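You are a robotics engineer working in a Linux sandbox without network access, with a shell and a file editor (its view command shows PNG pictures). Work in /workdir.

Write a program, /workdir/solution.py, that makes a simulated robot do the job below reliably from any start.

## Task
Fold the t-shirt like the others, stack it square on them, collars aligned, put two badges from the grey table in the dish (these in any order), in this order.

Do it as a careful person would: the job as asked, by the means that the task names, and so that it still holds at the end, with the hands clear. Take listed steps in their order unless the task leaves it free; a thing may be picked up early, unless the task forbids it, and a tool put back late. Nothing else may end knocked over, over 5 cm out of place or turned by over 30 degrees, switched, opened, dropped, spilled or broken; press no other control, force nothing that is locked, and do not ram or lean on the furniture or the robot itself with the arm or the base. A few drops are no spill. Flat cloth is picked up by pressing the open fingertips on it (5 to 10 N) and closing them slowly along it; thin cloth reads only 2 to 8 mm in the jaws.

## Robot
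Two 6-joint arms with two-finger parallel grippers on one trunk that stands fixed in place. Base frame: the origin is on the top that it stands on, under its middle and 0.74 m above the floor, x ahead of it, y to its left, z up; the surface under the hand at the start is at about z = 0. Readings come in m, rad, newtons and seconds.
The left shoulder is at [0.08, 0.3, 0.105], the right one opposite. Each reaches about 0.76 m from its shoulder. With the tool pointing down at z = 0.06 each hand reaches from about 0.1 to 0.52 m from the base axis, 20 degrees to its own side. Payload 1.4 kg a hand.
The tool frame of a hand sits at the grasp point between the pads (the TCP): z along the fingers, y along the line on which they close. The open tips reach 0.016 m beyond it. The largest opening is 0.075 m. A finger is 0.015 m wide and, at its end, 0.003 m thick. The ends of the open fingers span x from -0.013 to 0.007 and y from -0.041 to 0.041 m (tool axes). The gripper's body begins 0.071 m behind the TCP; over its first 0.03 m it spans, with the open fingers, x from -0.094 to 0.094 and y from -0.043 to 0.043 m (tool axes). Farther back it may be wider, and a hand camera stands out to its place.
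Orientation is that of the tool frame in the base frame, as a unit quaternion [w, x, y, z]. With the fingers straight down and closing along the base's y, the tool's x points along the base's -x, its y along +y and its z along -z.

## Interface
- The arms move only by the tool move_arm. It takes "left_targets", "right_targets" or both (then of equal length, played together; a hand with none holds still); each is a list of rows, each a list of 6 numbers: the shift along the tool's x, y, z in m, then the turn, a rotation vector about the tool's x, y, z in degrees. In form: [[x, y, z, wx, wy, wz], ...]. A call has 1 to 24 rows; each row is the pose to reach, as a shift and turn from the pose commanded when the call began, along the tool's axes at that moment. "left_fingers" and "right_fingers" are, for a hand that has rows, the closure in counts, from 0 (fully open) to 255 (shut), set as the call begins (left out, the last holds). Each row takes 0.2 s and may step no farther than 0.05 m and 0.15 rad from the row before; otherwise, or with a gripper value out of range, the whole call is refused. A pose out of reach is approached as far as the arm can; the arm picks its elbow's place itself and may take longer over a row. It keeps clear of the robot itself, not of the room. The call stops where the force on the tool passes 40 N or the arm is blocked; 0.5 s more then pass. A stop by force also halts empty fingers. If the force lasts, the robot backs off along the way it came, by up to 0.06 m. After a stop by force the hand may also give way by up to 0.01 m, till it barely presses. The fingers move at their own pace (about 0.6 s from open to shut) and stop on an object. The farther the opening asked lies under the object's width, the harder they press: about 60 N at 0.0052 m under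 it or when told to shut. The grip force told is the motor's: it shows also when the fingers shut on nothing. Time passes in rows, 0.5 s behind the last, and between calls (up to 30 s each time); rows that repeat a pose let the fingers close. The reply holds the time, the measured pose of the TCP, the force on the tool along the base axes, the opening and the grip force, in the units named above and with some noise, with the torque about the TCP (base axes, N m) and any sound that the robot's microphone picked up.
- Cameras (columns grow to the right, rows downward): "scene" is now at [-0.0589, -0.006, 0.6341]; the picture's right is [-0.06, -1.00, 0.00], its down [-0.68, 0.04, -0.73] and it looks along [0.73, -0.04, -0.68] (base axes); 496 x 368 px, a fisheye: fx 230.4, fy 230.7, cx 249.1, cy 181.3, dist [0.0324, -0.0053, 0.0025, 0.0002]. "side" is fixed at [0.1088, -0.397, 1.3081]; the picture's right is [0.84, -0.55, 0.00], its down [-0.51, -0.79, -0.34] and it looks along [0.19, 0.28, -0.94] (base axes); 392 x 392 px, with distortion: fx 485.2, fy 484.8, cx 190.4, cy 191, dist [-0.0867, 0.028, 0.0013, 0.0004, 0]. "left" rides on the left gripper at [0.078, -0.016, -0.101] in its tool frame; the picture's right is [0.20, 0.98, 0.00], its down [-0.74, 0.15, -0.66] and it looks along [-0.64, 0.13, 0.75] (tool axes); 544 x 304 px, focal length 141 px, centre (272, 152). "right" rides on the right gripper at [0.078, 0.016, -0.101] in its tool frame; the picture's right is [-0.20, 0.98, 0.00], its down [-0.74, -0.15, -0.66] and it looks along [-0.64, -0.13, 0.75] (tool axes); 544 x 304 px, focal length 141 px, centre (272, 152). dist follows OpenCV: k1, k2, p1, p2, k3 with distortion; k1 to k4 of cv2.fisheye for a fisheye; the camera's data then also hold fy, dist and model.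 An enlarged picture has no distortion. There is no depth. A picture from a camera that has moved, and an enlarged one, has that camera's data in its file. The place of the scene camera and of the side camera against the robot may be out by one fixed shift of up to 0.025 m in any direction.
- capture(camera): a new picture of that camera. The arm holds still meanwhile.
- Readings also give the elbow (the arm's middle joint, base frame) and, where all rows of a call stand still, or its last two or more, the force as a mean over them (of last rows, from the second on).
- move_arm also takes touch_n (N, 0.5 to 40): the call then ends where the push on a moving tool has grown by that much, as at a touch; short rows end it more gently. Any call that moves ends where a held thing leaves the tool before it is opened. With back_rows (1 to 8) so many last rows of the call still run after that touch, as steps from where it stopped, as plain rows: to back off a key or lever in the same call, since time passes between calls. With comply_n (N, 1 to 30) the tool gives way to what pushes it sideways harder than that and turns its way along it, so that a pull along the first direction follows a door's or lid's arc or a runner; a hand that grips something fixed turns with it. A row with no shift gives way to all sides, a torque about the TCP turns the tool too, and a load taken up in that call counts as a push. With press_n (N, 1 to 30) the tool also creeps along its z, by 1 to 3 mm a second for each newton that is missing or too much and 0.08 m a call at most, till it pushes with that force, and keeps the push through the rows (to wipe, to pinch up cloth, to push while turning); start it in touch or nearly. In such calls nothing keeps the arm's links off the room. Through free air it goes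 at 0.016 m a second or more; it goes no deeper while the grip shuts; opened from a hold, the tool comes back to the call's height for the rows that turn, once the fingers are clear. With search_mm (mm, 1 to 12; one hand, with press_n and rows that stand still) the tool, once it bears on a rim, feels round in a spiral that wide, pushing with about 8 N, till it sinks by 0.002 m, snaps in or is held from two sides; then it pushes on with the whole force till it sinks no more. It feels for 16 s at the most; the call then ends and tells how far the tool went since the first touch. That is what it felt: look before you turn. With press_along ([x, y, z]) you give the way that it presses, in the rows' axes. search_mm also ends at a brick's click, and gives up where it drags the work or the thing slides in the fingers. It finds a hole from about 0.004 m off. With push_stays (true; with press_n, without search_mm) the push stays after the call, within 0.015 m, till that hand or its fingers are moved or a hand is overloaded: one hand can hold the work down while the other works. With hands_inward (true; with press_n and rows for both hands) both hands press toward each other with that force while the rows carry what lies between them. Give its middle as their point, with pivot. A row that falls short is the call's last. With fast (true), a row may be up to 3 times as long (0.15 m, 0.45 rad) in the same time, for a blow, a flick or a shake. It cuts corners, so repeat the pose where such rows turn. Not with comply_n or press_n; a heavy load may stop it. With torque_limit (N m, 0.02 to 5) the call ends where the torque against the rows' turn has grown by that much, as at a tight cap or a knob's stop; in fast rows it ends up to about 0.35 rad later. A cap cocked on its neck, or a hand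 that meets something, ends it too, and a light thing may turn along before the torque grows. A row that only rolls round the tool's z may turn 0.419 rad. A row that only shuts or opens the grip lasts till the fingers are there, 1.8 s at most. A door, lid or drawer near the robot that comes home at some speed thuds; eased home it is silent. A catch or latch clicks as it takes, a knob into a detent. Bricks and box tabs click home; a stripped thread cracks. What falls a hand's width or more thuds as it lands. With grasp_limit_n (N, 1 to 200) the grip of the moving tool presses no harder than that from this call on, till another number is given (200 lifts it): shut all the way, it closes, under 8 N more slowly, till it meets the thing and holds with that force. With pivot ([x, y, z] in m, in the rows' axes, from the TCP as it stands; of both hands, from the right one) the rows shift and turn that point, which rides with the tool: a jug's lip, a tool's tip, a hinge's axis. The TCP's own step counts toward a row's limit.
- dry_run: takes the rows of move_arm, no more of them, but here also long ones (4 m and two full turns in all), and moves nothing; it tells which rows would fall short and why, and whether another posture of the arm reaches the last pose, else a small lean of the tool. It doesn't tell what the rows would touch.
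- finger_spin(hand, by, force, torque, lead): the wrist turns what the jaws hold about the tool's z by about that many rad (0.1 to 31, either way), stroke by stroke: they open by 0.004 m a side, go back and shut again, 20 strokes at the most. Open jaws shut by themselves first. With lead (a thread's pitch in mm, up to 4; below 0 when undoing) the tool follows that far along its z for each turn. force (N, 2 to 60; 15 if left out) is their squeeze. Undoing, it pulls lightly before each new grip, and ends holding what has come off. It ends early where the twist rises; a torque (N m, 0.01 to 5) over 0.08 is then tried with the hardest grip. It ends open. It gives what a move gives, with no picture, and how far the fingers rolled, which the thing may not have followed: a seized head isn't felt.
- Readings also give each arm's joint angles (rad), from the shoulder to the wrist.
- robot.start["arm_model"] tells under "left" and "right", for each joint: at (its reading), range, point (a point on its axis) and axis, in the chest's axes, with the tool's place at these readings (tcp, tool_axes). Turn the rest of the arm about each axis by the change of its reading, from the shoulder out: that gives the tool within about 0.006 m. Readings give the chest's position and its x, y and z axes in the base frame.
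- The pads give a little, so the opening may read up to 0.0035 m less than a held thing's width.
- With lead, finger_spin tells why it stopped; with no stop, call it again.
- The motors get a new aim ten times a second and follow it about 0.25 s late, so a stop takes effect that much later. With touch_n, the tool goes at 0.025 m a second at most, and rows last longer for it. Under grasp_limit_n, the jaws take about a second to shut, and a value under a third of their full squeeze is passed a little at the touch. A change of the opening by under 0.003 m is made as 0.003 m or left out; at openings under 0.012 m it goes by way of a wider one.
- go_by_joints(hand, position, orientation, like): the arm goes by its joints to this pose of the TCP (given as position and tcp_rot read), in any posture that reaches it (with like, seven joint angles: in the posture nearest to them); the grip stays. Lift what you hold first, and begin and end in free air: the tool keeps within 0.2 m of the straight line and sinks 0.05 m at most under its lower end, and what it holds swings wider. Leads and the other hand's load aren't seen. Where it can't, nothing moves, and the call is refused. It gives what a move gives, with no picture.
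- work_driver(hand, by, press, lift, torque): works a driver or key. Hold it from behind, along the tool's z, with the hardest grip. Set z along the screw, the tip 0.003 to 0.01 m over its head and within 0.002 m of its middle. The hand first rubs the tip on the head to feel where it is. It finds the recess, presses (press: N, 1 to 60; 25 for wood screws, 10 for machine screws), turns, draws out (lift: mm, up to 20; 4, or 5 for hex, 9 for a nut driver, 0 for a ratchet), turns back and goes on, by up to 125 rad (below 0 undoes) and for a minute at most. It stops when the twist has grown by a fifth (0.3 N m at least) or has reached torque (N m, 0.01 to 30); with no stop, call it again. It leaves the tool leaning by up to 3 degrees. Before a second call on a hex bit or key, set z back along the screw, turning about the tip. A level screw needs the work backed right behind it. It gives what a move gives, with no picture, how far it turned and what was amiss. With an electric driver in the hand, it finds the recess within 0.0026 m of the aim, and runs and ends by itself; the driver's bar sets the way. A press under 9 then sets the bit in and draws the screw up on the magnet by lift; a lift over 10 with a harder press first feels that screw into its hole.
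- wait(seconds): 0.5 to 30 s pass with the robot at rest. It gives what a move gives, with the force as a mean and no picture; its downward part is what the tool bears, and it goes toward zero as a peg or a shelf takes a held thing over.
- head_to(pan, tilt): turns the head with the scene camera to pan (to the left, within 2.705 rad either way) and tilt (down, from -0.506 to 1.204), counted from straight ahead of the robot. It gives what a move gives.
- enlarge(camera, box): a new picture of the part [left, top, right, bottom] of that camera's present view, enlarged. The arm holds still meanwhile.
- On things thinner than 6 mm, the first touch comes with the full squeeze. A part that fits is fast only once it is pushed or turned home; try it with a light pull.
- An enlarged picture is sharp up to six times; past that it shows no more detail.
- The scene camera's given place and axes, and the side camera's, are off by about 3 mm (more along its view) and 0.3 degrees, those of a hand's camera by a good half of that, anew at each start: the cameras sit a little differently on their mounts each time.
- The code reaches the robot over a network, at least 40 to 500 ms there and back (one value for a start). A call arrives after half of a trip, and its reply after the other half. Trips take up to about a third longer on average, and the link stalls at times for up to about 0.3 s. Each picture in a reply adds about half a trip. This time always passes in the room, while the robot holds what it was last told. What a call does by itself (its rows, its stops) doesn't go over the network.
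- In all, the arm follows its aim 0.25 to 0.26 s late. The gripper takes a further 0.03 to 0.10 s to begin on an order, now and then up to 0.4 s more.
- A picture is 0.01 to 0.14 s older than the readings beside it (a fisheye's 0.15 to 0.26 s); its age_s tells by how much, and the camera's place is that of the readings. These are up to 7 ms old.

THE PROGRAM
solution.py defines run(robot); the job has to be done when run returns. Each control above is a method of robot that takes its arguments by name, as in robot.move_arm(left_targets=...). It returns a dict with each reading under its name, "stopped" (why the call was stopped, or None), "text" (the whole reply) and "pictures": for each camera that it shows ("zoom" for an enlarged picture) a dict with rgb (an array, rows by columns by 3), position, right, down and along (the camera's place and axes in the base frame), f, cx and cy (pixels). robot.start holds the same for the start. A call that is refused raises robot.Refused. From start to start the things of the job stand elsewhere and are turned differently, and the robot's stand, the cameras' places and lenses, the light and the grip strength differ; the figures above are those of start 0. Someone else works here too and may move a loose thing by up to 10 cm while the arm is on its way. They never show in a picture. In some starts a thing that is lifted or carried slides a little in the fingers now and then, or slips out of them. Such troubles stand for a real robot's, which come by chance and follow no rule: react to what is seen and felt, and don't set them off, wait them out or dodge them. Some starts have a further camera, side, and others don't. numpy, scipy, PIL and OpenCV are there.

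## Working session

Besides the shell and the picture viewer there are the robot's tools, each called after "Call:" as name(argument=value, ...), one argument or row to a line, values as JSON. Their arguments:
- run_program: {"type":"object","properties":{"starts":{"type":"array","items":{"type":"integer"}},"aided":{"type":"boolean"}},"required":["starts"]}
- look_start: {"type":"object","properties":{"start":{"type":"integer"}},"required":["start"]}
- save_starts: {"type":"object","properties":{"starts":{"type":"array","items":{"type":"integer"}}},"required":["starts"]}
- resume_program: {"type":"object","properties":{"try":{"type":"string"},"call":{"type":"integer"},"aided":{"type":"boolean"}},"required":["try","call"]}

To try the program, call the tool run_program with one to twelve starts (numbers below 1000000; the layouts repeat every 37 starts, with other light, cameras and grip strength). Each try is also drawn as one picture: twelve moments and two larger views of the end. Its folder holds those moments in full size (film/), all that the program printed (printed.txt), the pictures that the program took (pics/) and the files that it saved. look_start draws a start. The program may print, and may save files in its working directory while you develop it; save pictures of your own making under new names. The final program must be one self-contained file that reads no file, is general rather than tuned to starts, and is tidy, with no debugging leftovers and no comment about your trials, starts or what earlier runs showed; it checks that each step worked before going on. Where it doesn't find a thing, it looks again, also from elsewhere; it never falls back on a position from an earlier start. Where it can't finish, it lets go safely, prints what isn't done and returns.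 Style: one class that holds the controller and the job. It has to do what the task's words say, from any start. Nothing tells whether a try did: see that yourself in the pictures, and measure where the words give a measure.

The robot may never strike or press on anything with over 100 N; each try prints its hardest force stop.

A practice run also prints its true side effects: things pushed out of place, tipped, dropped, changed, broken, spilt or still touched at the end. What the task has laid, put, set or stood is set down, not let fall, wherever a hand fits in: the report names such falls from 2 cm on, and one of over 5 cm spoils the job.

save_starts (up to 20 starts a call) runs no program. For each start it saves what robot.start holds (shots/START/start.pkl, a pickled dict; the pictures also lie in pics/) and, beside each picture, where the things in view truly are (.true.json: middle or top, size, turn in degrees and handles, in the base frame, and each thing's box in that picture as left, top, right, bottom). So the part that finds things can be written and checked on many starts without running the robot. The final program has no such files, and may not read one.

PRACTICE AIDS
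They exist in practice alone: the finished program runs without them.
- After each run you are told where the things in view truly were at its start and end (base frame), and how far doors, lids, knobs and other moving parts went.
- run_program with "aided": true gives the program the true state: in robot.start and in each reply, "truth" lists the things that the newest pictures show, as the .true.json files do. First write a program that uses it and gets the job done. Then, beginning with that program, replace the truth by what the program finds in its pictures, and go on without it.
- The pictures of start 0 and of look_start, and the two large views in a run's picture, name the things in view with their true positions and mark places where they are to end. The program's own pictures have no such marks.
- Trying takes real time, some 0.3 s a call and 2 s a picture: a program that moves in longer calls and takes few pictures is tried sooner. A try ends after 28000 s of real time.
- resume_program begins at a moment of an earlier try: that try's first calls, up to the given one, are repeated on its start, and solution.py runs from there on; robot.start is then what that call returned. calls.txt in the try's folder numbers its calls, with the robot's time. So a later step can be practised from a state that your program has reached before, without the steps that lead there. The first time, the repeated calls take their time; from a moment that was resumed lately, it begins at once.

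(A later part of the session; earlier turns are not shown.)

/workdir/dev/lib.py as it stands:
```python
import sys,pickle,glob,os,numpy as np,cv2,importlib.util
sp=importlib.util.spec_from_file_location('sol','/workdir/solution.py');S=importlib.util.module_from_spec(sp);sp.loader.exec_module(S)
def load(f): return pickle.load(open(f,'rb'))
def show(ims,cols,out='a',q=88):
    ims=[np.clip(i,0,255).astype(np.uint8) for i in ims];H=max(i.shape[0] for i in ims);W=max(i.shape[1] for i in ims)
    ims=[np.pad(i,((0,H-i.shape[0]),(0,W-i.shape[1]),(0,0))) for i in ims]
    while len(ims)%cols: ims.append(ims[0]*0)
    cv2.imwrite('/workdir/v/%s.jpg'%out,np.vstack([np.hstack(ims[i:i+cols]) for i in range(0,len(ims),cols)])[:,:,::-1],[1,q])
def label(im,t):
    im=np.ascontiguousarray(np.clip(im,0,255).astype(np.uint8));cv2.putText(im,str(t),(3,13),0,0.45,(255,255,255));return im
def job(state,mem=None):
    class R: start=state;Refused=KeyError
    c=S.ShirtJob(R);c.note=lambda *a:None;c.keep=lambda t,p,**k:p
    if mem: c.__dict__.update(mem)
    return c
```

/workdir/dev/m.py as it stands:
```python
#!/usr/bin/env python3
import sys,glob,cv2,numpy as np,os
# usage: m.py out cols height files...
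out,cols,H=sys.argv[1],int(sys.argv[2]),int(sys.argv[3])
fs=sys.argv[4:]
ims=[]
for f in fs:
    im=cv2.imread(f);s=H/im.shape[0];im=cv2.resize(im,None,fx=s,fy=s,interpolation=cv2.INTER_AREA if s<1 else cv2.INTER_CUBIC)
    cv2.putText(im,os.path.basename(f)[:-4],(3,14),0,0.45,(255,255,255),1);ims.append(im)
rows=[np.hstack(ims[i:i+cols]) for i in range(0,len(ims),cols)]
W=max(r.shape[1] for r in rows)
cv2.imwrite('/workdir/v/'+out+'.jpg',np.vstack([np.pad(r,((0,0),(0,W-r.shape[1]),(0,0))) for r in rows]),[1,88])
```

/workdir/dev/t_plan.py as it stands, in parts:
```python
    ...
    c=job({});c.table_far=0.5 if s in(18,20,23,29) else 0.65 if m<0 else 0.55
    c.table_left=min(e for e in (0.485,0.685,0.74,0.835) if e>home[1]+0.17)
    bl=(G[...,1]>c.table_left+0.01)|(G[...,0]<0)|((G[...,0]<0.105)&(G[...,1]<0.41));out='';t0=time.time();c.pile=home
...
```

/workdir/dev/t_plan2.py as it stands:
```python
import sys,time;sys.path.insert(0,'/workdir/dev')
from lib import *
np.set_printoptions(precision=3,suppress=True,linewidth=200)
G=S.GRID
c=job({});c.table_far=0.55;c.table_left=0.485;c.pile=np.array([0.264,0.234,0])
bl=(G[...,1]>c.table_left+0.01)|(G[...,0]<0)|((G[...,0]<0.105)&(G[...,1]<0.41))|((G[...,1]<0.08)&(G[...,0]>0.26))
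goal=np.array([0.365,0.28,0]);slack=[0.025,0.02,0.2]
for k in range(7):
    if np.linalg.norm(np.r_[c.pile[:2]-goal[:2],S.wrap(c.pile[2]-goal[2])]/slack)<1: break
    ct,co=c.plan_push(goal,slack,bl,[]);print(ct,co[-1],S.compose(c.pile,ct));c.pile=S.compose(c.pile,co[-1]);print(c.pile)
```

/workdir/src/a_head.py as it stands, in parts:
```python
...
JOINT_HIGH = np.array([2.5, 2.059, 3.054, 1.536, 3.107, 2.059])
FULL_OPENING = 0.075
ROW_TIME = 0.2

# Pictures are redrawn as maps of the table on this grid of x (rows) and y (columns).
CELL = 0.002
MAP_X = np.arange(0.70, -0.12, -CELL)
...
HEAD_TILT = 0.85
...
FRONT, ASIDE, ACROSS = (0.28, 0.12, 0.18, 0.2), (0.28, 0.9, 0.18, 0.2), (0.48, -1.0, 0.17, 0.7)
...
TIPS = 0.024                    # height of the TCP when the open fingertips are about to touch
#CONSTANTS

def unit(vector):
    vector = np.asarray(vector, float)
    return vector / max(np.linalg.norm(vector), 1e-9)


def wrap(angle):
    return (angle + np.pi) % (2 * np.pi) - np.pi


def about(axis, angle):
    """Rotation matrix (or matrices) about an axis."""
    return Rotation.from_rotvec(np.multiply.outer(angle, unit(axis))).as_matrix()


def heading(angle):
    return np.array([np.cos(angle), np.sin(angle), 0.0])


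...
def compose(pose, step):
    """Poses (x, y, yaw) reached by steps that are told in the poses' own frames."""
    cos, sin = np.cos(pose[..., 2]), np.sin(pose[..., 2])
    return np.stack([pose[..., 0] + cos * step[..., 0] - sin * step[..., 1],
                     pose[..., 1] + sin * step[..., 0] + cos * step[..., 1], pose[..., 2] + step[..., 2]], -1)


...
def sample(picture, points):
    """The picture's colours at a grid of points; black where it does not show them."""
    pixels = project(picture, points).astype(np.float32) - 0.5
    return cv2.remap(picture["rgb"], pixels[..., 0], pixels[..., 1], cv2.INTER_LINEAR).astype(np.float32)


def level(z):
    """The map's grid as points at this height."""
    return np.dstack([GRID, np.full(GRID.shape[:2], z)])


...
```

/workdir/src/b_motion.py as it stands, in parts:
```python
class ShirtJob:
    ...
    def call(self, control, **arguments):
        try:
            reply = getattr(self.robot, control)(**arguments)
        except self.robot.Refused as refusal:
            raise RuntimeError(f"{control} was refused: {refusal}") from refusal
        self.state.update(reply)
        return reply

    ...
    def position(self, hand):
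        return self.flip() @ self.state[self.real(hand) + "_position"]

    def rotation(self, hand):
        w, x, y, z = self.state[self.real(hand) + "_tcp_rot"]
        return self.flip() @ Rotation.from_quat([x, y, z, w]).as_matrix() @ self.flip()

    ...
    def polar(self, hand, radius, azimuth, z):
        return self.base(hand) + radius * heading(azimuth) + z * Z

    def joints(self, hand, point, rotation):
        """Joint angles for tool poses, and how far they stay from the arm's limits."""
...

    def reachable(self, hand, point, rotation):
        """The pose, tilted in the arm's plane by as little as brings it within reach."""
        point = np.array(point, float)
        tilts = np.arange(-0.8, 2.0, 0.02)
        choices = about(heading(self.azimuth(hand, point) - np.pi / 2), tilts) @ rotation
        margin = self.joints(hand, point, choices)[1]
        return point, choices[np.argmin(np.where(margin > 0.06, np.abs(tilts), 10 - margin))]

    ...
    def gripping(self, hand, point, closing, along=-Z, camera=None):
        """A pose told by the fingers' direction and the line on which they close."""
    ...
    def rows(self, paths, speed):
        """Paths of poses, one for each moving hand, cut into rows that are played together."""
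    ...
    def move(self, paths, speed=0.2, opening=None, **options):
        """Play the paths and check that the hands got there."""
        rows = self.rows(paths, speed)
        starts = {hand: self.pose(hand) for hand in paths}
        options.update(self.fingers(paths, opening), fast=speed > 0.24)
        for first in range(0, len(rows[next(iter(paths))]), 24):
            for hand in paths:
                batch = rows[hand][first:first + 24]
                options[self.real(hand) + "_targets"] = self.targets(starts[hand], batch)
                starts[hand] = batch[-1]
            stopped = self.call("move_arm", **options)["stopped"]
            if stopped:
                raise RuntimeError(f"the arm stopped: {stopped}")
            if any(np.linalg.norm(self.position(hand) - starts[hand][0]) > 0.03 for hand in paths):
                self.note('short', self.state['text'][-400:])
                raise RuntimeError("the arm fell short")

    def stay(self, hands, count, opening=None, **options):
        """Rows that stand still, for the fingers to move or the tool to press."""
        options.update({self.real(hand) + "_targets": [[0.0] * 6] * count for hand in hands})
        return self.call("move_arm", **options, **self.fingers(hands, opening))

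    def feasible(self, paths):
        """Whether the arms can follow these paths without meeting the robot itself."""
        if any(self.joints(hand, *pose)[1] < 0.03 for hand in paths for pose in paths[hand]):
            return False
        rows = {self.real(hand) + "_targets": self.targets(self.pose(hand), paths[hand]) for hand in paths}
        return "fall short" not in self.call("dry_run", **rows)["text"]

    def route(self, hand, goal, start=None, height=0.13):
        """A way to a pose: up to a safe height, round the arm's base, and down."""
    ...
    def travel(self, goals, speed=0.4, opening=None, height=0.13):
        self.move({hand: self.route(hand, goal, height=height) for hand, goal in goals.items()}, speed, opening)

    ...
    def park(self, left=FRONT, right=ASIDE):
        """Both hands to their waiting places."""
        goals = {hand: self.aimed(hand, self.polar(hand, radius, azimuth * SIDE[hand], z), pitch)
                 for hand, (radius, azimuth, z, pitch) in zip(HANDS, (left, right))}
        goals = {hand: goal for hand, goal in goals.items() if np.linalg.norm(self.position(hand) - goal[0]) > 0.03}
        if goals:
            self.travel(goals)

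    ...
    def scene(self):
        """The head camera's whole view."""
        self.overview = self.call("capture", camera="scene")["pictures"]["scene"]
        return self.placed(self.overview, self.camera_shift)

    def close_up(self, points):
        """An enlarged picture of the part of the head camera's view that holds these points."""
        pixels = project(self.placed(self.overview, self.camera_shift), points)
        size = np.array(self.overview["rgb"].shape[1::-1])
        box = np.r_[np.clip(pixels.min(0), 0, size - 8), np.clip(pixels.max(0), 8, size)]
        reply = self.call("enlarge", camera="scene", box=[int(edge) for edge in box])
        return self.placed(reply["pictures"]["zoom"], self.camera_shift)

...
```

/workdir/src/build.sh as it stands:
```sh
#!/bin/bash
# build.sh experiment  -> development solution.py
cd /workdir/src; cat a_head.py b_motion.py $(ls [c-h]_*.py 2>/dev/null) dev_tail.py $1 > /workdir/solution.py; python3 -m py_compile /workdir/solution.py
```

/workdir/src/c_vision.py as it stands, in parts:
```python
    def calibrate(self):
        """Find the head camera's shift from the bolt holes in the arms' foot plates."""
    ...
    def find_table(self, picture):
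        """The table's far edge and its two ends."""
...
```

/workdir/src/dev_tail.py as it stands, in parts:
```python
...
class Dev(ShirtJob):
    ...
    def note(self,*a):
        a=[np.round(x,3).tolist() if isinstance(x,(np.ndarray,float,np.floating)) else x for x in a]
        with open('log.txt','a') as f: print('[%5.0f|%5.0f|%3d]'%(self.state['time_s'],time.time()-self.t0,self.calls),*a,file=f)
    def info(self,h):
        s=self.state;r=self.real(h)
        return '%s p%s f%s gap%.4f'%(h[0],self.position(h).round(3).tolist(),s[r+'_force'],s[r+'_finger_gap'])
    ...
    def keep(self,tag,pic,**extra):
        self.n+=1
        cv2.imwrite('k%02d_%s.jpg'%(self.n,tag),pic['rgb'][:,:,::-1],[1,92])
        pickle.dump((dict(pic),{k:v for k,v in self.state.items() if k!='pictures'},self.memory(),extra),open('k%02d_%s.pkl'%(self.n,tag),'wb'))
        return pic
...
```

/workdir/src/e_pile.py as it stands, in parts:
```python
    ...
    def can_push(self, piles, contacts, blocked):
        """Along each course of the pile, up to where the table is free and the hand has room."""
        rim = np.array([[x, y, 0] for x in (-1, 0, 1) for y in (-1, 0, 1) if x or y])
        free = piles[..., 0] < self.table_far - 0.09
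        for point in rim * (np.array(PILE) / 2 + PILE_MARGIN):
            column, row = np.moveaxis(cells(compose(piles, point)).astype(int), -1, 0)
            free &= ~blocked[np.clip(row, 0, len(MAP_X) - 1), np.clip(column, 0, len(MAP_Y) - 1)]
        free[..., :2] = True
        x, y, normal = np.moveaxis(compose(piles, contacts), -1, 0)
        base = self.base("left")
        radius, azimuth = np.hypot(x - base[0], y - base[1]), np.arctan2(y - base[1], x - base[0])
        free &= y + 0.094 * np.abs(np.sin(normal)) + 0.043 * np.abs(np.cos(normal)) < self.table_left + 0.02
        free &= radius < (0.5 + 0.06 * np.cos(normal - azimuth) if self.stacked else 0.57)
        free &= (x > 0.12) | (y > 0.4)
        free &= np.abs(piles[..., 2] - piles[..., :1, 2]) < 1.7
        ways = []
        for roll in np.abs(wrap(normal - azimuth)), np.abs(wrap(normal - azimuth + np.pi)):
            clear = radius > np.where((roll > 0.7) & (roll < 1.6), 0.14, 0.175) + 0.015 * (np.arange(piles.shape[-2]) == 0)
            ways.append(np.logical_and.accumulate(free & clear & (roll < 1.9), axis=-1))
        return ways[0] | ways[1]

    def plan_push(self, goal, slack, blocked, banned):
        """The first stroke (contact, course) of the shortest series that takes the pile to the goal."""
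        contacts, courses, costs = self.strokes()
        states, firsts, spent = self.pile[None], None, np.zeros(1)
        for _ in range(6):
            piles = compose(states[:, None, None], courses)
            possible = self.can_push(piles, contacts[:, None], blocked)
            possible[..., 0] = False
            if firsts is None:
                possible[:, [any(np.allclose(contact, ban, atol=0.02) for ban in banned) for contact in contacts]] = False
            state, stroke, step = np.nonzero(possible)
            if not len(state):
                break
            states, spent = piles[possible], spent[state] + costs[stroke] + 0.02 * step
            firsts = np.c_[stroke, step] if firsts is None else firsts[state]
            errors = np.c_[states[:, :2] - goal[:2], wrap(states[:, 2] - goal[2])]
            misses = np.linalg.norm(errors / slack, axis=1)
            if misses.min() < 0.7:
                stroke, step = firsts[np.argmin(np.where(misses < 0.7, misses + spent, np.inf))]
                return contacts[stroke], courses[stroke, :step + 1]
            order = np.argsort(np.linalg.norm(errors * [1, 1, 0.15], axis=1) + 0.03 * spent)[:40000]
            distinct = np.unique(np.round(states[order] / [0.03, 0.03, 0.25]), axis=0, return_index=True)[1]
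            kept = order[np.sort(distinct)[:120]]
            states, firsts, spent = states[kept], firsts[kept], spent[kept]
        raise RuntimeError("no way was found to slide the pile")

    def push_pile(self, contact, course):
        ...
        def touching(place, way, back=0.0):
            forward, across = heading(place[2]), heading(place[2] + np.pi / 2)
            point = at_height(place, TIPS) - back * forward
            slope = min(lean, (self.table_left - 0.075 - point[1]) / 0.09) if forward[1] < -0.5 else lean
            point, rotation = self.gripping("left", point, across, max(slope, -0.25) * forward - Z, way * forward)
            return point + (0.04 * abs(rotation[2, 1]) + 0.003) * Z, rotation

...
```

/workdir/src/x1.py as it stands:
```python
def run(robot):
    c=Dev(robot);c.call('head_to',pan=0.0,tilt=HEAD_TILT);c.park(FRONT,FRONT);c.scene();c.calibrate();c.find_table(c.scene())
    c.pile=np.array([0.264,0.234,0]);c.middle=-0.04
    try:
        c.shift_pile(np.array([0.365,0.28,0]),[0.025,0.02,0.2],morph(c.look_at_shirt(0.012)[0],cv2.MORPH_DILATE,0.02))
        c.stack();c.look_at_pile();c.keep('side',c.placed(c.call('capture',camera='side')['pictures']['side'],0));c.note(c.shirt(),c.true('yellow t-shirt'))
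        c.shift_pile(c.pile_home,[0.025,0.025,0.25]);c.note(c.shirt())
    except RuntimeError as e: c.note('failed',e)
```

```bash
cd /workdir; python3 - <<'EOF'
import re
p='src/b_motion.py';s=open(p).read()
s=s.replace('''    def reachable(self, hand, point, rotation):''','''    def wall_gap(self, hand, point, rotation):
        """How far the hand, its camera and the elbow stay from a wall behind the table's left end."""
        if hand == "right" or self.table_left is None:
            return 1.0
        azimuth, shoulder = self.joints(hand, point, rotation)[0][:2]
        elbow = self.polar(hand, 0.02 + 0.264 * np.sin(shoulder), azimuth, 0)
        parts = (point + HAND_BULK[:, :3] @ rotation.T)[:, 1] + HAND_BULK[:, 3]
        return self.table_left + 0.02 - max(parts.max(), elbow[1] + 0.05)

    def reachable(self, hand, point, rotation):''')
s=s.replace('''        rows = self.rows(paths, speed)
        starts =''','''        rows = self.rows(paths, speed)
        for hand in paths:
            if min(self.wall_gap(hand, *pose) for pose in rows[hand]) < min(self.wall_gap(hand, *self.pose(hand)), 0) - 0.005:
                raise RuntimeError("the arm would come too near the wall")
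        starts =''')
s=s.replace('''        if any(self.joints(hand, *pose)[1] < 0.03 for hand in paths for pose in paths[hand]):
            return False''','''        if any(self.joints(hand, *pose)[1] < 0.03 or self.wall_gap(hand, *pose) < 0
               for hand in paths for pose in paths[hand]):
            return False''')
s=s.replace('''            if stopped:
''','''            if stopped:
                self.note('stop', *[self.info(hand) for hand in paths])
''')
open(p,'w').write(s)
p='src/a_head.py';s=open(p).read()
s=s.replace('''FULL_OPENING = 0.075
''','''FULL_OPENING = 0.075
# Balls (x, y, z in the tool's axes, radius) round the camera, the gripper's body and the wrist.
HAND_BULK = np.array([[0.078, 0, -0.101, 0.03], [-0.05, 0, -0.09, 0.044], [-0.044, 0, -0.1665, 0.04],
                      [-0.044, 0, -0.24, 0.05]])
''')
open(p,'w').write(s)
p='src/e_pile.py';s=open(p).read()
s=s.replace("(self.table_left - 0.075 - point[1]) / 0.09","(self.table_left - 0.085 - point[1]) / 0.2")
open(p,'w').write(s)
EOF
sed -i 's/\[0.365,0.28,0\]/[0.365,0.25,0]/' src/x1.py; src/build.sh x1.py
```

```text
(no output)
```

Call:
resume_program(
  try="027_start34",
  call=90,
  aided=true,
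)

```text
start 34: the program ran to its end; ended at 155 s after 11 calls; force stops 0; side effects: none; picture: runs/032_start34/film.png
truly, at the start (base frame, m): yellow t-shirt middle [0.311, -0.186, 0.022], its own corners (two of the hem, then the upper outer ends) [[0.364, -0.17, 0.003], [0.306, -0.191, 0.002], [0.287, -0.12, 0.001], [0.338, -0.306, 0.002]], the middle of its top edge [0.26, -0.214, 0.002], 22% lying open; badge middle [0.397, -0.503, 0.008], turned 148.0 degrees; badge dish top [0.072, -0.529, 0.004], turned 22.0 degrees; badge middle [0.393, -0.348, 0.008], turned 13.0 degrees; dish middle [0.072, -0.529, 0.015], turned 22.0 degrees; folded yellow t-shirt middle [0.264, 0.234, 0.052], turned 90.0 degrees; folded yellow t-shirt middle [0.256, 0.229, 0.031], turned 91.0 degrees; folded yellow t-shirt middle [0.264, 0.237, 0.01], turned 89.0 degrees; fire extinguisher middle [0.801, 0.359, 0.07], turned 0.0 degrees
truly, at the end (base frame, m): yellow t-shirt middle [0.388, -0.035, 0.016], its own corners (two of the hem, then the upper outer ends) [[0.332, 0.03, 0.027], [0.331, -0.039, 0.016], [0.378, -0.044, 0.015], [0.374, 0.023, 0.007]], the middle of its top edge [0.295, -0.037, 0.002], 28% lying open; badge middle [0.397, -0.503, 0.008], turned 148.0 degrees; badge dish top [0.072, -0.529, 0.004], turned 22.0 degrees; badge middle [0.393, -0.348, 0.008], turned 13.0 degrees; folded yellow t-shirt middle [0.264, 0.234, 0.052], turned 90.0 degrees; folded yellow t-shirt middle [0.256, 0.229, 0.031], turned 91.0 degrees; folded yellow t-shirt middle [0.264, 0.237, 0.01], turned 89.0 degrees; dish middle [0.072, -0.529, 0.015], turned 22.0 degrees
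```

```bash
cd /workdir; d=runs/$(ls runs | tail -1); echo $d; cat $d/log.txt; python3 dev/m.py a 4 360 $d/k*.jpg
```

```text
runs/032_start34
[  152|    9|  9] pile seen [0.259, 0.23, 0.002] 0.675 [(0.264, 0.237, -0.02), (0.256, 0.229, 0.02), (0.264, 0.234, 0.0)]
[  152|    9| 10] push [-0.01, 0.102, 4.712] [-0.004, -0.04, 0.2] 1 [[0.0, 0.0, 1.4], [0.0, 0.0, 1.84]]
[  155|   11| 11] stop l p[0.309, 0.34, 0.155] f[-0.5, -6.2, -2.5] gap0.0746
[  155|   11| 11] failed the arm stopped: stopped in row 9 (left hand): the arm was blocked; the commanded pose is now the measured one
```

View /workdir/v/a.jpg

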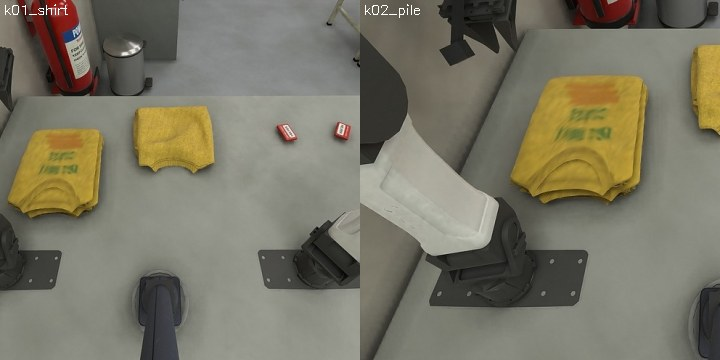

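```bash
cd /workdir; python3 - <<'EOF'
import sys;sys.path.insert(0,'dev')
from lib import *
im=cv2.imread('runs/032_start34/film/'+sorted(os.listdir('runs/032_start34/film'))[-1])[:,:,::-1]
h,w=im.shape[:2]
a=cv2.resize(im[int(h*.15):int(h*.85),:w//2],None,fx=700/h,fy=700/h,interpolation=cv2.INTER_CUBIC)
pic,st,mem,ex=load('runs/032_start34/k02_pile.pkl')
g=S.sample(pic,S.level(0))[50:400,130:400]
g=cv2.resize(np.clip(g*1.5,0,255).astype(np.uint8),None,fx=2,fy=2)
for y in (0.4,0.45,0.5):
    x=int(((0.85-y)/0.002-130)*2);cv2.line(g,(x,0),(x,60),(255,0,0));cv2.putText(g,str(y),(x-15,75),0,0.4,(255,0,0))
b=cv2.resize(cv2.imread('shots/34/pics/000_side.png')[:,:,::-1],None,fx=1.5,fy=1.5) if os.path.exists('shots/34/pics/000_side.png') else a*0
show([a,g,b],3)
print(os.listdir('shots/34/pics'))
EOF
```

```text
['000_scene.png', '000_left.json', '000_left.png', '000_side.true.json', '000_scene.json', '000_scene.true.json', '000_right.true.json', '000_right.png', '000_left.true.json', '000_side.json', '000_right.json', '000_side.png']
```

View /workdir/v/a.jpg

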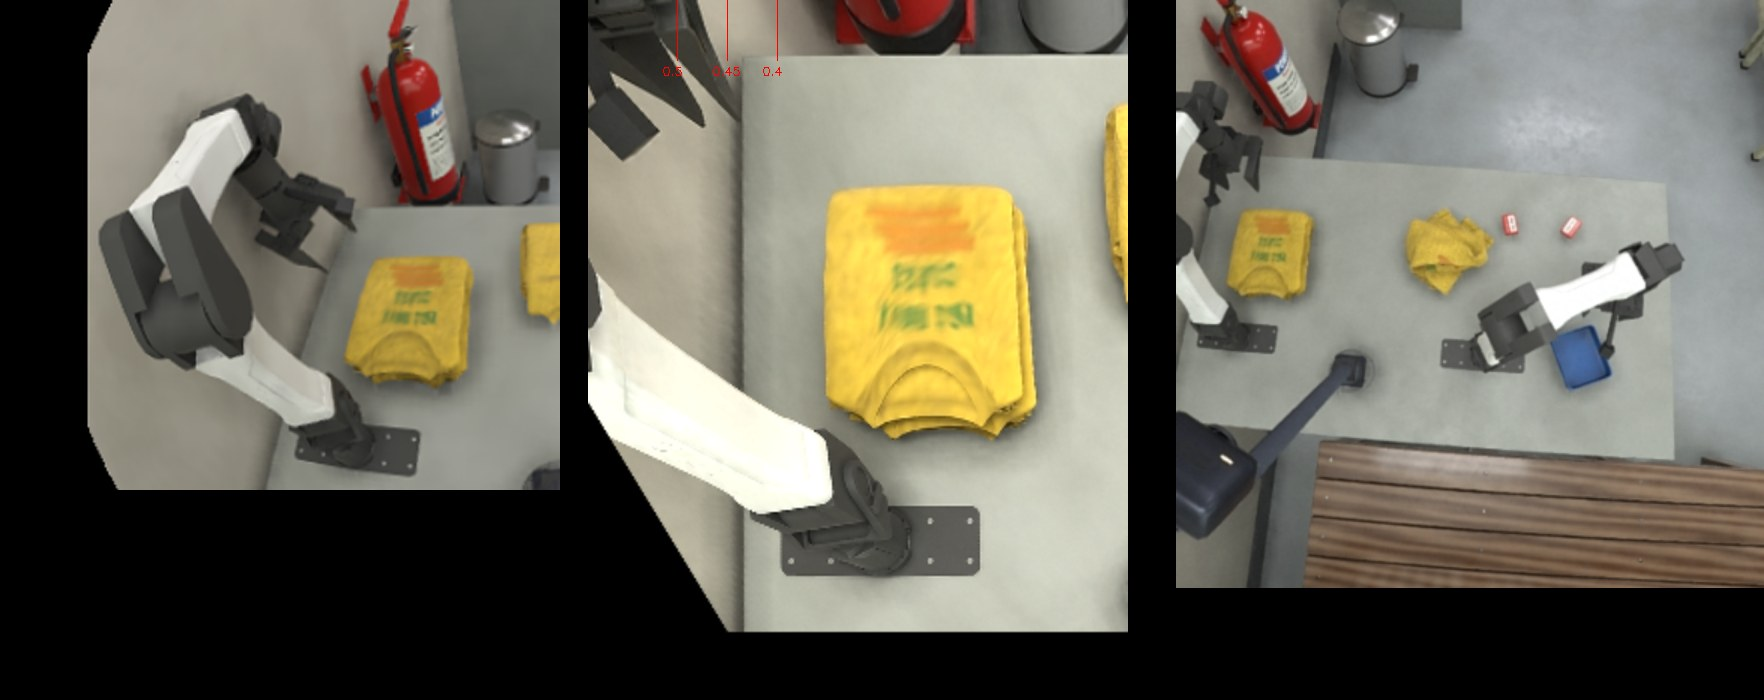

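```bash
cd /workdir; python3 - <<'EOF'
import sys;sys.path.insert(0,'dev')
from lib import *
ims=[]
for s in (2,6,9,12,19,20,27,29,33,34,36,18):
    st=load('shots/%d/start.pkl'%s);p=dict(st['pictures']['scene'])
    for k in('position','right','down','along'):p[k]=np.array(p[k],float)
    g=S.sample(p,S.level(0))[40:400,50:400]
    g=np.ascontiguousarray(np.clip(g*1.3,0,255).astype(np.uint8))
    for y in (0.4,0.45,0.5,0.6):
        x=int(((0.85-y)/0.002-50));cv2.line(g,(x,330),(x,360),(255,0,0))
    ims.append(label(g,s))
show(ims,4)
EOF
```

```text
(no output)
```

View /workdir/v/a.jpg

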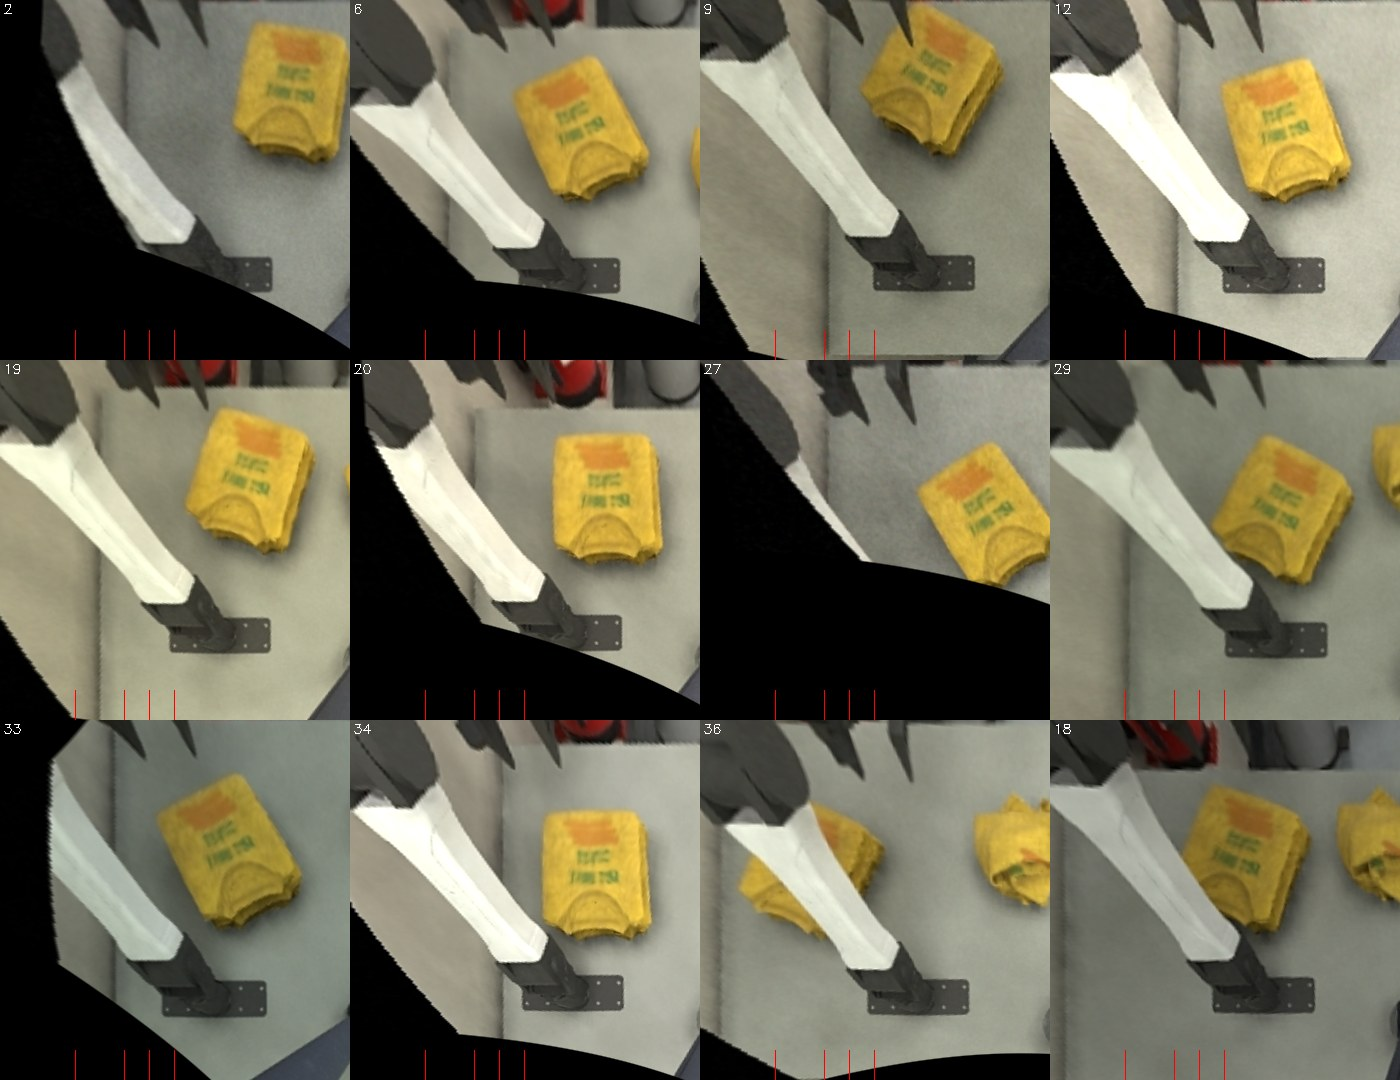

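```bash
cd /workdir; python3 - <<'EOF'
p='src/b_motion.py';s=open(p).read()
s=s.replace("self.table_left + 0.02 - max(parts.max(), elbow[1] + 0.05)","self.table_left + 0.008 - max(parts.max(), elbow[1] + 0.06)")
open(p,'w').write(s)
p='src/a_head.py';s=open(p).read()
s=s.replace("[-0.044, 0, -0.24, 0.05]","[-0.044, 0, -0.24, 0.065]")
open(p,'w').write(s)
p='src/e_pile.py';s=open(p).read()
s=s.replace("free &= y + 0.094 * np.abs(np.sin(normal)) + 0.043 * np.abs(np.cos(normal)) < self.table_left + 0.02",
"free &= y + 0.07 + np.maximum(0.04 * np.sin(normal), -0.055 * np.sin(normal)) < self.table_left + 0.008")
s=s.replace("np.where((roll > 0.7) & (roll < 1.6), 0.14, 0.175) + 0.015 * (np.arange(piles.shape[-2]) == 0)","np.where((roll > 0.6) & (roll < 1.6), 0.135, 0.175)")
s=s.replace("(self.table_left - 0.085 - point[1]) / 0.2","(self.table_left - 0.105 - point[1]) / 0.24")
s=s.replace("max(slope, -0.25)","max(slope, -0.1)")
open(p,'w').write(s)
EOF
sed -i 's/\[0.365,0.25,0\]/[0.365,0.23,0]/' src/x1.py; src/build.sh x1.py; sed -i 's/table_left=0.485/table_left=0.436/; s/0.365,0.28/0.365,0.23/; s/\[0.264,0.234,0\]/[0.259,0.23,0]/' dev/t_plan2.py; python3 dev/t_plan2.py
```

```text
[-0.119 -0.042  0.   ] [0.039 0.008 0.2  ] [0.14  0.188 0.   ]
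[0.298 0.238 0.2  ]
[-0.119  0.012  0.   ] [ 0.119 -0.012  0.   ] [0.179 0.226 0.2  ]
[0.418 0.25  0.2  ]
[0.119 0.005 3.142] [-0.06  -0.007 -0.18 ] [0.533 0.279 3.342]
[0.36  0.232 0.02 ]
```

Call:
resume_program(
  try="027_start34",
  call=90,
  aided=true,
)

```text
start 34: the program ran to its end; ended at 157 s after 12 calls; force stops 1, the hardest at 43 N; side effects: shirt pile is still touched; picture: runs/033_start34/film.png
truly, at the start (base frame, m): yellow t-shirt middle [0.311, -0.186, 0.022], its own corners (two of the hem, then the upper outer ends) [[0.364, -0.17, 0.003], [0.306, -0.191, 0.002], [0.287, -0.12, 0.001], [0.338, -0.306, 0.002]], the middle of its top edge [0.26, -0.214, 0.002], 22% lying open; badge middle [0.397, -0.503, 0.008], turned 148.0 degrees; badge dish top [0.072, -0.529, 0.004], turned 22.0 degrees; badge middle [0.393, -0.348, 0.008], turned 13.0 degrees; dish middle [0.072, -0.529, 0.015], turned 22.0 degrees; folded yellow t-shirt middle [0.264, 0.234, 0.052], turned 90.0 degrees; folded yellow t-shirt middle [0.256, 0.229, 0.031], turned 91.0 degrees; folded yellow t-shirt middle [0.264, 0.237, 0.01], turned 89.0 degrees; fire extinguisher middle [0.801, 0.359, 0.07], turned 0.0 degrees
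truly, at the end (base frame, m): yellow t-shirt middle [0.388, -0.035, 0.016], its own corners (two of the hem, then the upper outer ends) [[0.332, 0.03, 0.027], [0.331, -0.039, 0.016], [0.378, -0.044, 0.015], [0.374, 0.023, 0.007]], the middle of its top edge [0.295, -0.037, 0.002], 28% lying open; badge middle [0.397, -0.503, 0.008], turned 148.0 degrees; badge dish top [0.072, -0.529, 0.004], turned 22.0 degrees; badge middle [0.393, -0.348, 0.008], turned 13.0 degrees; folded yellow t-shirt middle [0.257, 0.229, 0.031], turned 91.0 degrees; folded yellow t-shirt middle [0.265, 0.235, 0.047], turned 90.0 degrees; folded yellow t-shirt middle [0.264, 0.237, 0.01], turned 89.0 degrees; dish middle [0.072, -0.529, 0.015], turned 22.0 degrees
```

```bash
cd /workdir; d=runs/$(ls runs | tail -1); echo $d; cat $d/log.txt; python3 dev/m.py a 4 360 $d/k*.jpg
```

```text
runs/033_start34
[  152|    7|  9] pile seen [0.259, 0.23, 0.002] 0.675 [(0.264, 0.237, -0.02), (0.256, 0.229, 0.02), (0.264, 0.234, 0.0)]
[  152|    9| 10] push [-0.119, -0.042, 0.0] [0.039, 0.008, 0.2] -1 [[0.0, 0.0, 0.95], [0.0, 0.0, 0.97]]
[  157|   12| 12] stop l p[0.111, 0.194, 0.036] f[-1.4, -0.7, 4.7] gap0.0746
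[  157|   12| 12] failed the arm stopped: stopped in row 5 (left hand): the force on the tool passed its limit at 43 N (the readings are from after the stop); the commanded pose is now the measured one
```

View /workdir/v/a.jpg

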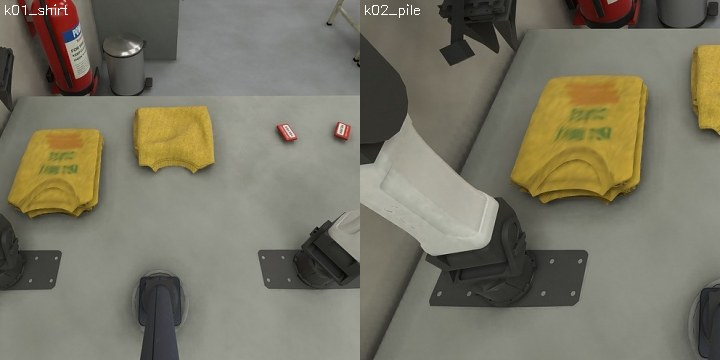

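```bash
cd /workdir; cat > src/x2.py <<'EOF'
def run(robot):
    c=Dev(robot);c.call('head_to',pan=0.0,tilt=HEAD_TILT);c.park(FRONT,FRONT);c.scene();c.calibrate();c.find_table(c.scene())
    g=c.gripping('right',[0.42,-0.02,0.2],X,unit([0.7,0,-0.7])*0+[0,0,-1],-Y)
    g=(g[0],about(Y,0.0)@g[1])
    c.travel({'right':g},opening=0.075);c.stay(['right'],2)
    c.keep('hand',c.close_up([c.position('right')+[0,s*0.13,z] for s in(-1,1) for z in(-0.05,0.2)]))
    c.park(FRONT,FRONT)
    for way,lean in ((-1,0.2),(-1,0.35),(1,0.0)):
      for n in (0,0.4):
        c.note('way',way,'lean',lean,'normal',n)
        for y in (0.3,0.26,0.22,0.18,0.14):
            out=''
            for x in (0.12,0.14,0.16,0.18,0.2,0.22,0.25):
                f=heading(n);p,R=c.gripping('left',[x,y,0.028],heading(n+np.pi/2),lean*f-Z,way*f)
                tl=np.arccos(np.clip(R[:,2]@unit(lean*f-Z),-1,1))
                ok=tl<0.1 and c.joints('left',p,R)[1]>0.03
                out+=' j' if not ok else ' O' if c.feasible({'left':c.route('left',(p,R))}) else ' w' if c.wall_gap('left',p,R)<0 else ' b'
            c.note(y,out)
EOF
src/build.sh x2.py
```

```text
(no output)
```

Call:
run_program(
  starts=[29],
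  aided=true,
)

```text
start 29: the program ran to its end; ended at 17 s after 172 calls; force stops 0; side effects: none; picture: runs/034_start29/film.png
truly, at the start (base frame, m): yellow t-shirt middle [0.389, 0.013, 0.022], its own corners (two of the hem, then the upper outer ends) [[0.439, 0.038, 0.003], [0.385, 0.007, 0.002], [0.355, 0.074, 0.001], [0.436, -0.101, 0.002]], the middle of its top edge [0.344, -0.023, 0.002], 22% lying open; badge middle [0.455, -0.296, 0.008], turned -87.0 degrees; badge dish top [0.196, -0.462, 0.004], turned 126.0 degrees; badge middle [0.375, -0.188, 0.008], turned -173.0 degrees; folded yellow t-shirt middle [0.28, 0.27, 0.052], turned 61.0 degrees; folded yellow t-shirt middle [0.276, 0.264, 0.031], turned 62.0 degrees; folded yellow t-shirt middle [0.284, 0.267, 0.01], turned 60.0 degrees; dish middle [0.196, -0.462, 0.015], turned 126.0 degrees
truly, at the end (base frame, m): yellow t-shirt middle [0.389, 0.013, 0.022], its own corners (two of the hem, then the upper outer ends) [[0.439, 0.038, 0.003], [0.385, 0.007, 0.002], [0.355, 0.074, 0.001], [0.436, -0.101, 0.002]], the middle of its top edge [0.344, -0.023, 0.002], 22% lying open; badge middle [0.455, -0.296, 0.008], turned -87.0 degrees; badge dish top [0.196, -0.462, 0.004], turned 126.0 degrees; badge middle [0.375, -0.188, 0.008], turned -173.0 degrees; folded yellow t-shirt middle [0.28, 0.27, 0.052], turned 61.0 degrees; folded yellow t-shirt middle [0.276, 0.264, 0.031], turned 62.0 degrees; folded yellow t-shirt middle [0.284, 0.267, 0.01], turned 60.0 degrees; dish middle [0.196, -0.462, 0.015], turned 126.0 degrees
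```

```bash
cd /workdir; d=runs/$(ls runs | tail -1); echo $d; cut -c18- $d/log.txt; python3 - <<EOF
import sys;sys.path.insert(0,'dev')
from lib import *
pic,st,mem,ex=load('$d/k01_hand.pkl');c=job(st,mem);p,R=c.pose('right');print(p,R.round(2))
ims=[]
for y in (-0.04,0.04):
    xs=np.arange(-0.13,0.13,0.0005);zs=np.arange(-0.2,0.04,0.0005)
    P=p+y*R[:,1]+xs[None,:,None]*R[:,0]+zs[:,None,None]*R[:,2]
    g=np.ascontiguousarray(np.clip(S.sample(pic,P)*1.6,0,255).astype(np.uint8))
    for x in (-0.04,-0.02,0,0.02): cv2.line(g,(int((x+0.13)/0.0005),0),(int((x+0.13)/0.0005),480),(255,0,0))
    for z in (-0.04,-0.02,0,0.016): cv2.line(g,(0,int((z+0.2)/0.0005)),(520,int((z+0.2)/0.0005)),(255,0,0))
    ims.append(g)
show(ims,2)
EOF
```

```text
runs/034_start29
 way -1 lean 0.2 normal 0
 0.3  b b b b b b O
 0.26  b b b b b O O
 0.22  b b O O O O O
 0.18  O O O O O O O
 0.14  O O O O O O O
 way -1 lean 0.2 normal 0.4
 0.3  b b b b O O O
 0.26  b b b O O O O
 0.22  b b b O O O O
 0.18  b O O O O O O
 0.14  O O O O O O O
 way -1 lean 0.35 normal 0
 0.3  b b b b b b b
 0.26  b b b b b b O
 0.22  b b O O O O O
 0.18  b O O O O O O
 0.14  O O O O O O O
 way -1 lean 0.35 normal 0.4
 0.3  b b b b b O O
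 0.26  b b b O O O O
 0.22  b b b O O O O
 0.18  b b O O O O O
 0.14  O O O O O O O
 way 1 lean 0.0 normal 0
 0.3  j j j j j j j
 0.26  j j j j j j j
 0.22  b b j j j j j
 0.18  b b b j j j j
 0.14  b b b b j j j
 way 1 lean 0.0 normal 0.4
 0.3  j j j j j j j
 0.26  b b b j j j j
 0.22  b b b b b j j
 0.18  b b b O O O O
 0.14  O O O O O O O
[ 0.4172 -0.0206  0.2008] [[ 0.03 -0.96  0.28]
 [-0.98  0.03  0.22]
 [-0.22 -0.28 -0.94]]
```

View /workdir/v/a.jpg

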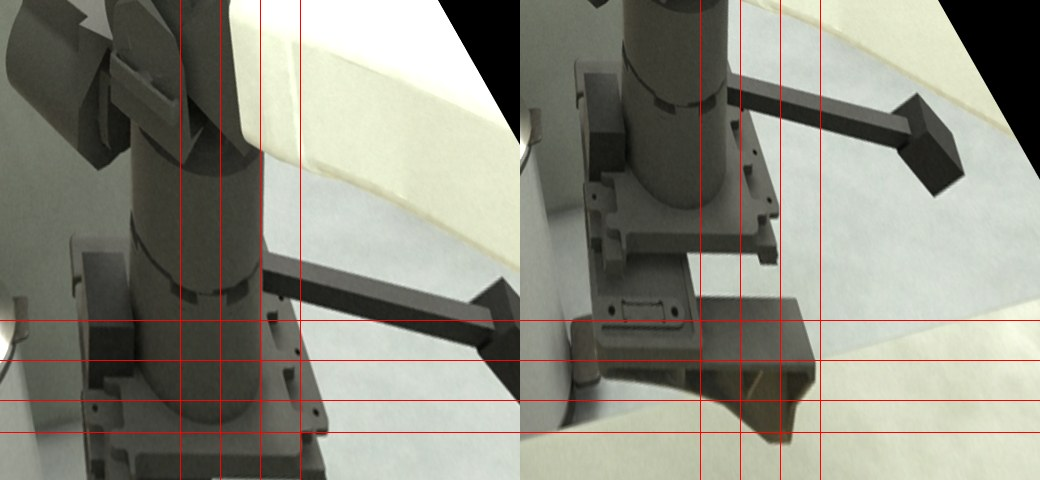

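```bash
cd /workdir; python3 - <<'EOF'
p='src/e_pile.py';s=open(p).read()
a=s.index("        x, y, normal = np.moveaxis(compose(piles, contacts)");b=s.index("    def plan_push")
s=s[:a]+'''        x, y, normal = np.moveaxis(compose(piles, contacts - 0.044 * np.c_[np.cos(contacts[..., 2]), np.sin(contacts[..., 2]), 0 * contacts[..., 2]][:, None]), -1, 0)
        base = self.base("left")
        radius, azimuth = np.hypot(x - base[0], y - base[1]), np.arctan2(y - base[1], x - base[0])
        free &= y + 0.06 - 0.015 * np.sin(normal) < self.table_left + 0.008
        free &= (radius > 0.165) & (radius < RMAX) & (np.abs(wrap(normal - azimuth + np.pi)) < 1.93)
        free &= (x > 0.075) | (y > 0.45)
        return np.logical_and.accumulate(free, axis=-1)

'''+s[b:]
open(p,'w').write(s)
p='src/a_head.py';s=open(p).read()
s=s.replace("#CONSTANTS","RMAX = 0.53\n#CONSTANTS")
open(p,'w').write(s)
p='dev/t_plan.py';s=open(p).read()
s=s.replace("c.table_left=min(e for e in (0.485,0.685,0.74,0.835) if e>home[1]+0.17)","c.table_left={6:.535,19:.535,29:.585,33:.51,34:.435}.get(s,min(e for e in (0.485,0.685,0.74,0.835) if e>home[1]+0.17))")
s=s.replace("np.array([0.365,0.28,0]),[0.025,0.02,0.2]","np.array([0.365,np.clip(c.table_left-0.235,0.22,0.27),0]),[0.03,0.03,0.25]")
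open(p,'w').write(s)
EOF
src/build.sh x1.py; python3 dev/t_plan.py
```

```text
0 [0.35 0.47 0.37] 0.685  | s3:0.20/-0.4  | s1:0.20/0.4  0.0s
1 [ 0.29  0.65 -0.47] 0.835  | s0:0.18/0.0 s3:0.24/0.4  | s1:0.34/0.3 s0:0.16/-0.5 s2:0.12/-0.2  1.7s
2 [ 0.38  0.15 -0.19] 0.485  | s1:0.10/0.2  | s3:0.10/-0.2  0.0s
3 [0.28 0.43 0.19] 0.685  | s3:0.18/-0.1  | s1:0.18/0.1  0.0s
4 [0.37 0.51 0.52] 0.685  | s3:0.08/-0.2 s3:0.18/-0.3 s2:0.04/0.0  | s1:0.24/0.4  1.0s
5 [0.35 0.63 0.4 ] 0.835  | s3:0.36/-0.3 s2:0.04/-0.1  | s1:0.36/0.3  0.4s
6 [0.32 0.26 0.42] 0.535  | s3:0.08/0.0 s1:0.08/-0.4  | s2:0.06/0.4  0.4s
7 [0.34 0.52 0.4 ] 0.74  | s3:0.26/-0.5  | s1:0.26/0.5  0.0s
8 [0.37 0.6  0.3 ] 0.835  | s3:0.22/-0.7 s3:0.12/0.4  | s1:0.34/0.3  0.4s
9 [ 0.4   0.27 -0.56] 0.485  | s3:0.08/0.6 s1:0.06/0.0  | s3:0.06/-0.3 s1:0.08/-0.2  0.8s
10 [0.34 0.58 0.33] 0.835  | s3:0.32/-0.3  | s1:0.32/0.3  0.0s
11 [0.34 0.42 0.26] 0.685  | s3:0.14/-0.3  | s1:0.14/0.3  0.0s
12 [0.31 0.26 0.28] 0.485  | s3:0.14/-0.3 s1:0.12/0.0  | s2:0.06/0.2  0.4s
13 [0.38 0.61 0.03] 0.835  | s3:0.06/0.2 s3:0.30/-0.2  | s1:0.20/-0.2 s1:0.16/0.3  0.5s
14 [0.26 0.53 0.14] 0.74  | s3:0.28/-0.2  | s1:0.28/0.2  0.0s
15 [ 0.38  0.42 -0.44] 0.685  | s3:0.16/0.5  | s1:0.14/-0.4  0.4s
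16 [0.34 0.49 0.28] 0.685  | s3:0.02/0.1 s3:0.20/-0.4  | s1:0.22/0.2  0.4s
17 [0.3  0.6  0.56] 0.835  | s3:0.34/-0.6  | s1:0.34/0.6  0.0s
18 [ 0.29  0.32 -0.37] 0.685  | s1:0.12/0.1 s3:0.14/0.3  | s2:0.08/-0.2 s1:0.04/-0.1  0.8s
19 [ 0.33  0.22 -0.31] 0.535  | s1:0.06/0.3  | s3:0.06/-0.3  0.0s
20 [0.29 0.21 0.  ] 0.485  | s3:0.08/0.0 s1:0.12/0.0  | s2:0.08/0.0  0.4s
21 [0.17 0.56 2.81] 0.74  | s2:0.30/-2.1 s3:0.10/-0.7  | s1:0.26/1.8 s0:0.14/1.0  0.8s
22 [ 0.23  0.61 -0.47] 0.835  | s0:0.28/0.0 s3:0.16/0.5  | s1:0.28/0.0 s2:0.14/-0.4  0.8s
23 [ 0.33  0.51 -0.12] 0.685  | s0:0.08/-0.2 s3:0.20/0.4  | s1:0.22/-0.2  0.4s
24 [0.34 0.58 0.44] 0.835  | s3:0.30/-0.5  | s1:0.30/0.5  0.0s
25 [0.27 0.36 2.93] 0.685  | s1:0.12/0.6 s2:0.26/1.8 s3:0.20/1.0  | s2:0.10/0.7 s0:0.28/2.0 s1:0.10/0.2  2.5s
26 [0.26 0.57 2.93] 0.835  | s2:0.40/-2.8 s3:0.04/-0.1  | s1:0.14/1.0 s0:0.26/1.8 s1:0.04/0.1  1.8s
27 [0.28 0.16 0.56] 0.485  | s0:0.14/0.0 s1:0.08/-0.6  | s3:0.06/0.1 s2:0.10/0.5  0.9s
28 [ 0.34  0.49 -0.1 ] 0.685  | s2:0.08/0.2 s3:0.22/-0.2  | s1:0.22/0.0  0.4s
29 [ 0.28  0.27 -0.51] 0.585  | s1:0.12/0.1 s3:0.08/0.4  | s2:0.08/-0.4  0.5s
30 [ 0.35  0.62 -0.52] 0.835  | s2:0.20/1.0 s3:0.40/-0.3  | s1:0.32/0.0 s0:0.14/-0.7 s2:0.08/0.0  1.8s
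31 [0.33 0.4  0.49] 0.685  | s3:0.14/-0.4  | s1:0.14/0.4  0.0s
32 [ 0.4   0.45 -0.42] 0.685  | s3:0.18/0.3  | s1:0.20/-0.2 s3:0.02/-0.1  0.5s
33 [0.3  0.25 0.45] 0.51  | s3:0.12/-0.4 s1:0.14/-0.1  | s2:0.06/0.4  0.5s
34 [0.26 0.23 0.  ] 0.435  | s2:0.04/0.0 s3:0.10/-0.2 s0:0.10/0.3 s1:0.10/-0.2  | s2:0.10/0.0  1.7s
35 [0.29 0.47 0.17] 0.685  | s3:0.20/-0.2  | s1:0.20/0.2  0.0s
36 [ 0.29  0.48 -0.42] 0.685  | s0:0.12/0.0 s3:0.14/0.4  | s1:0.14/-0.4 s2:0.12/0.0  0.9s
```

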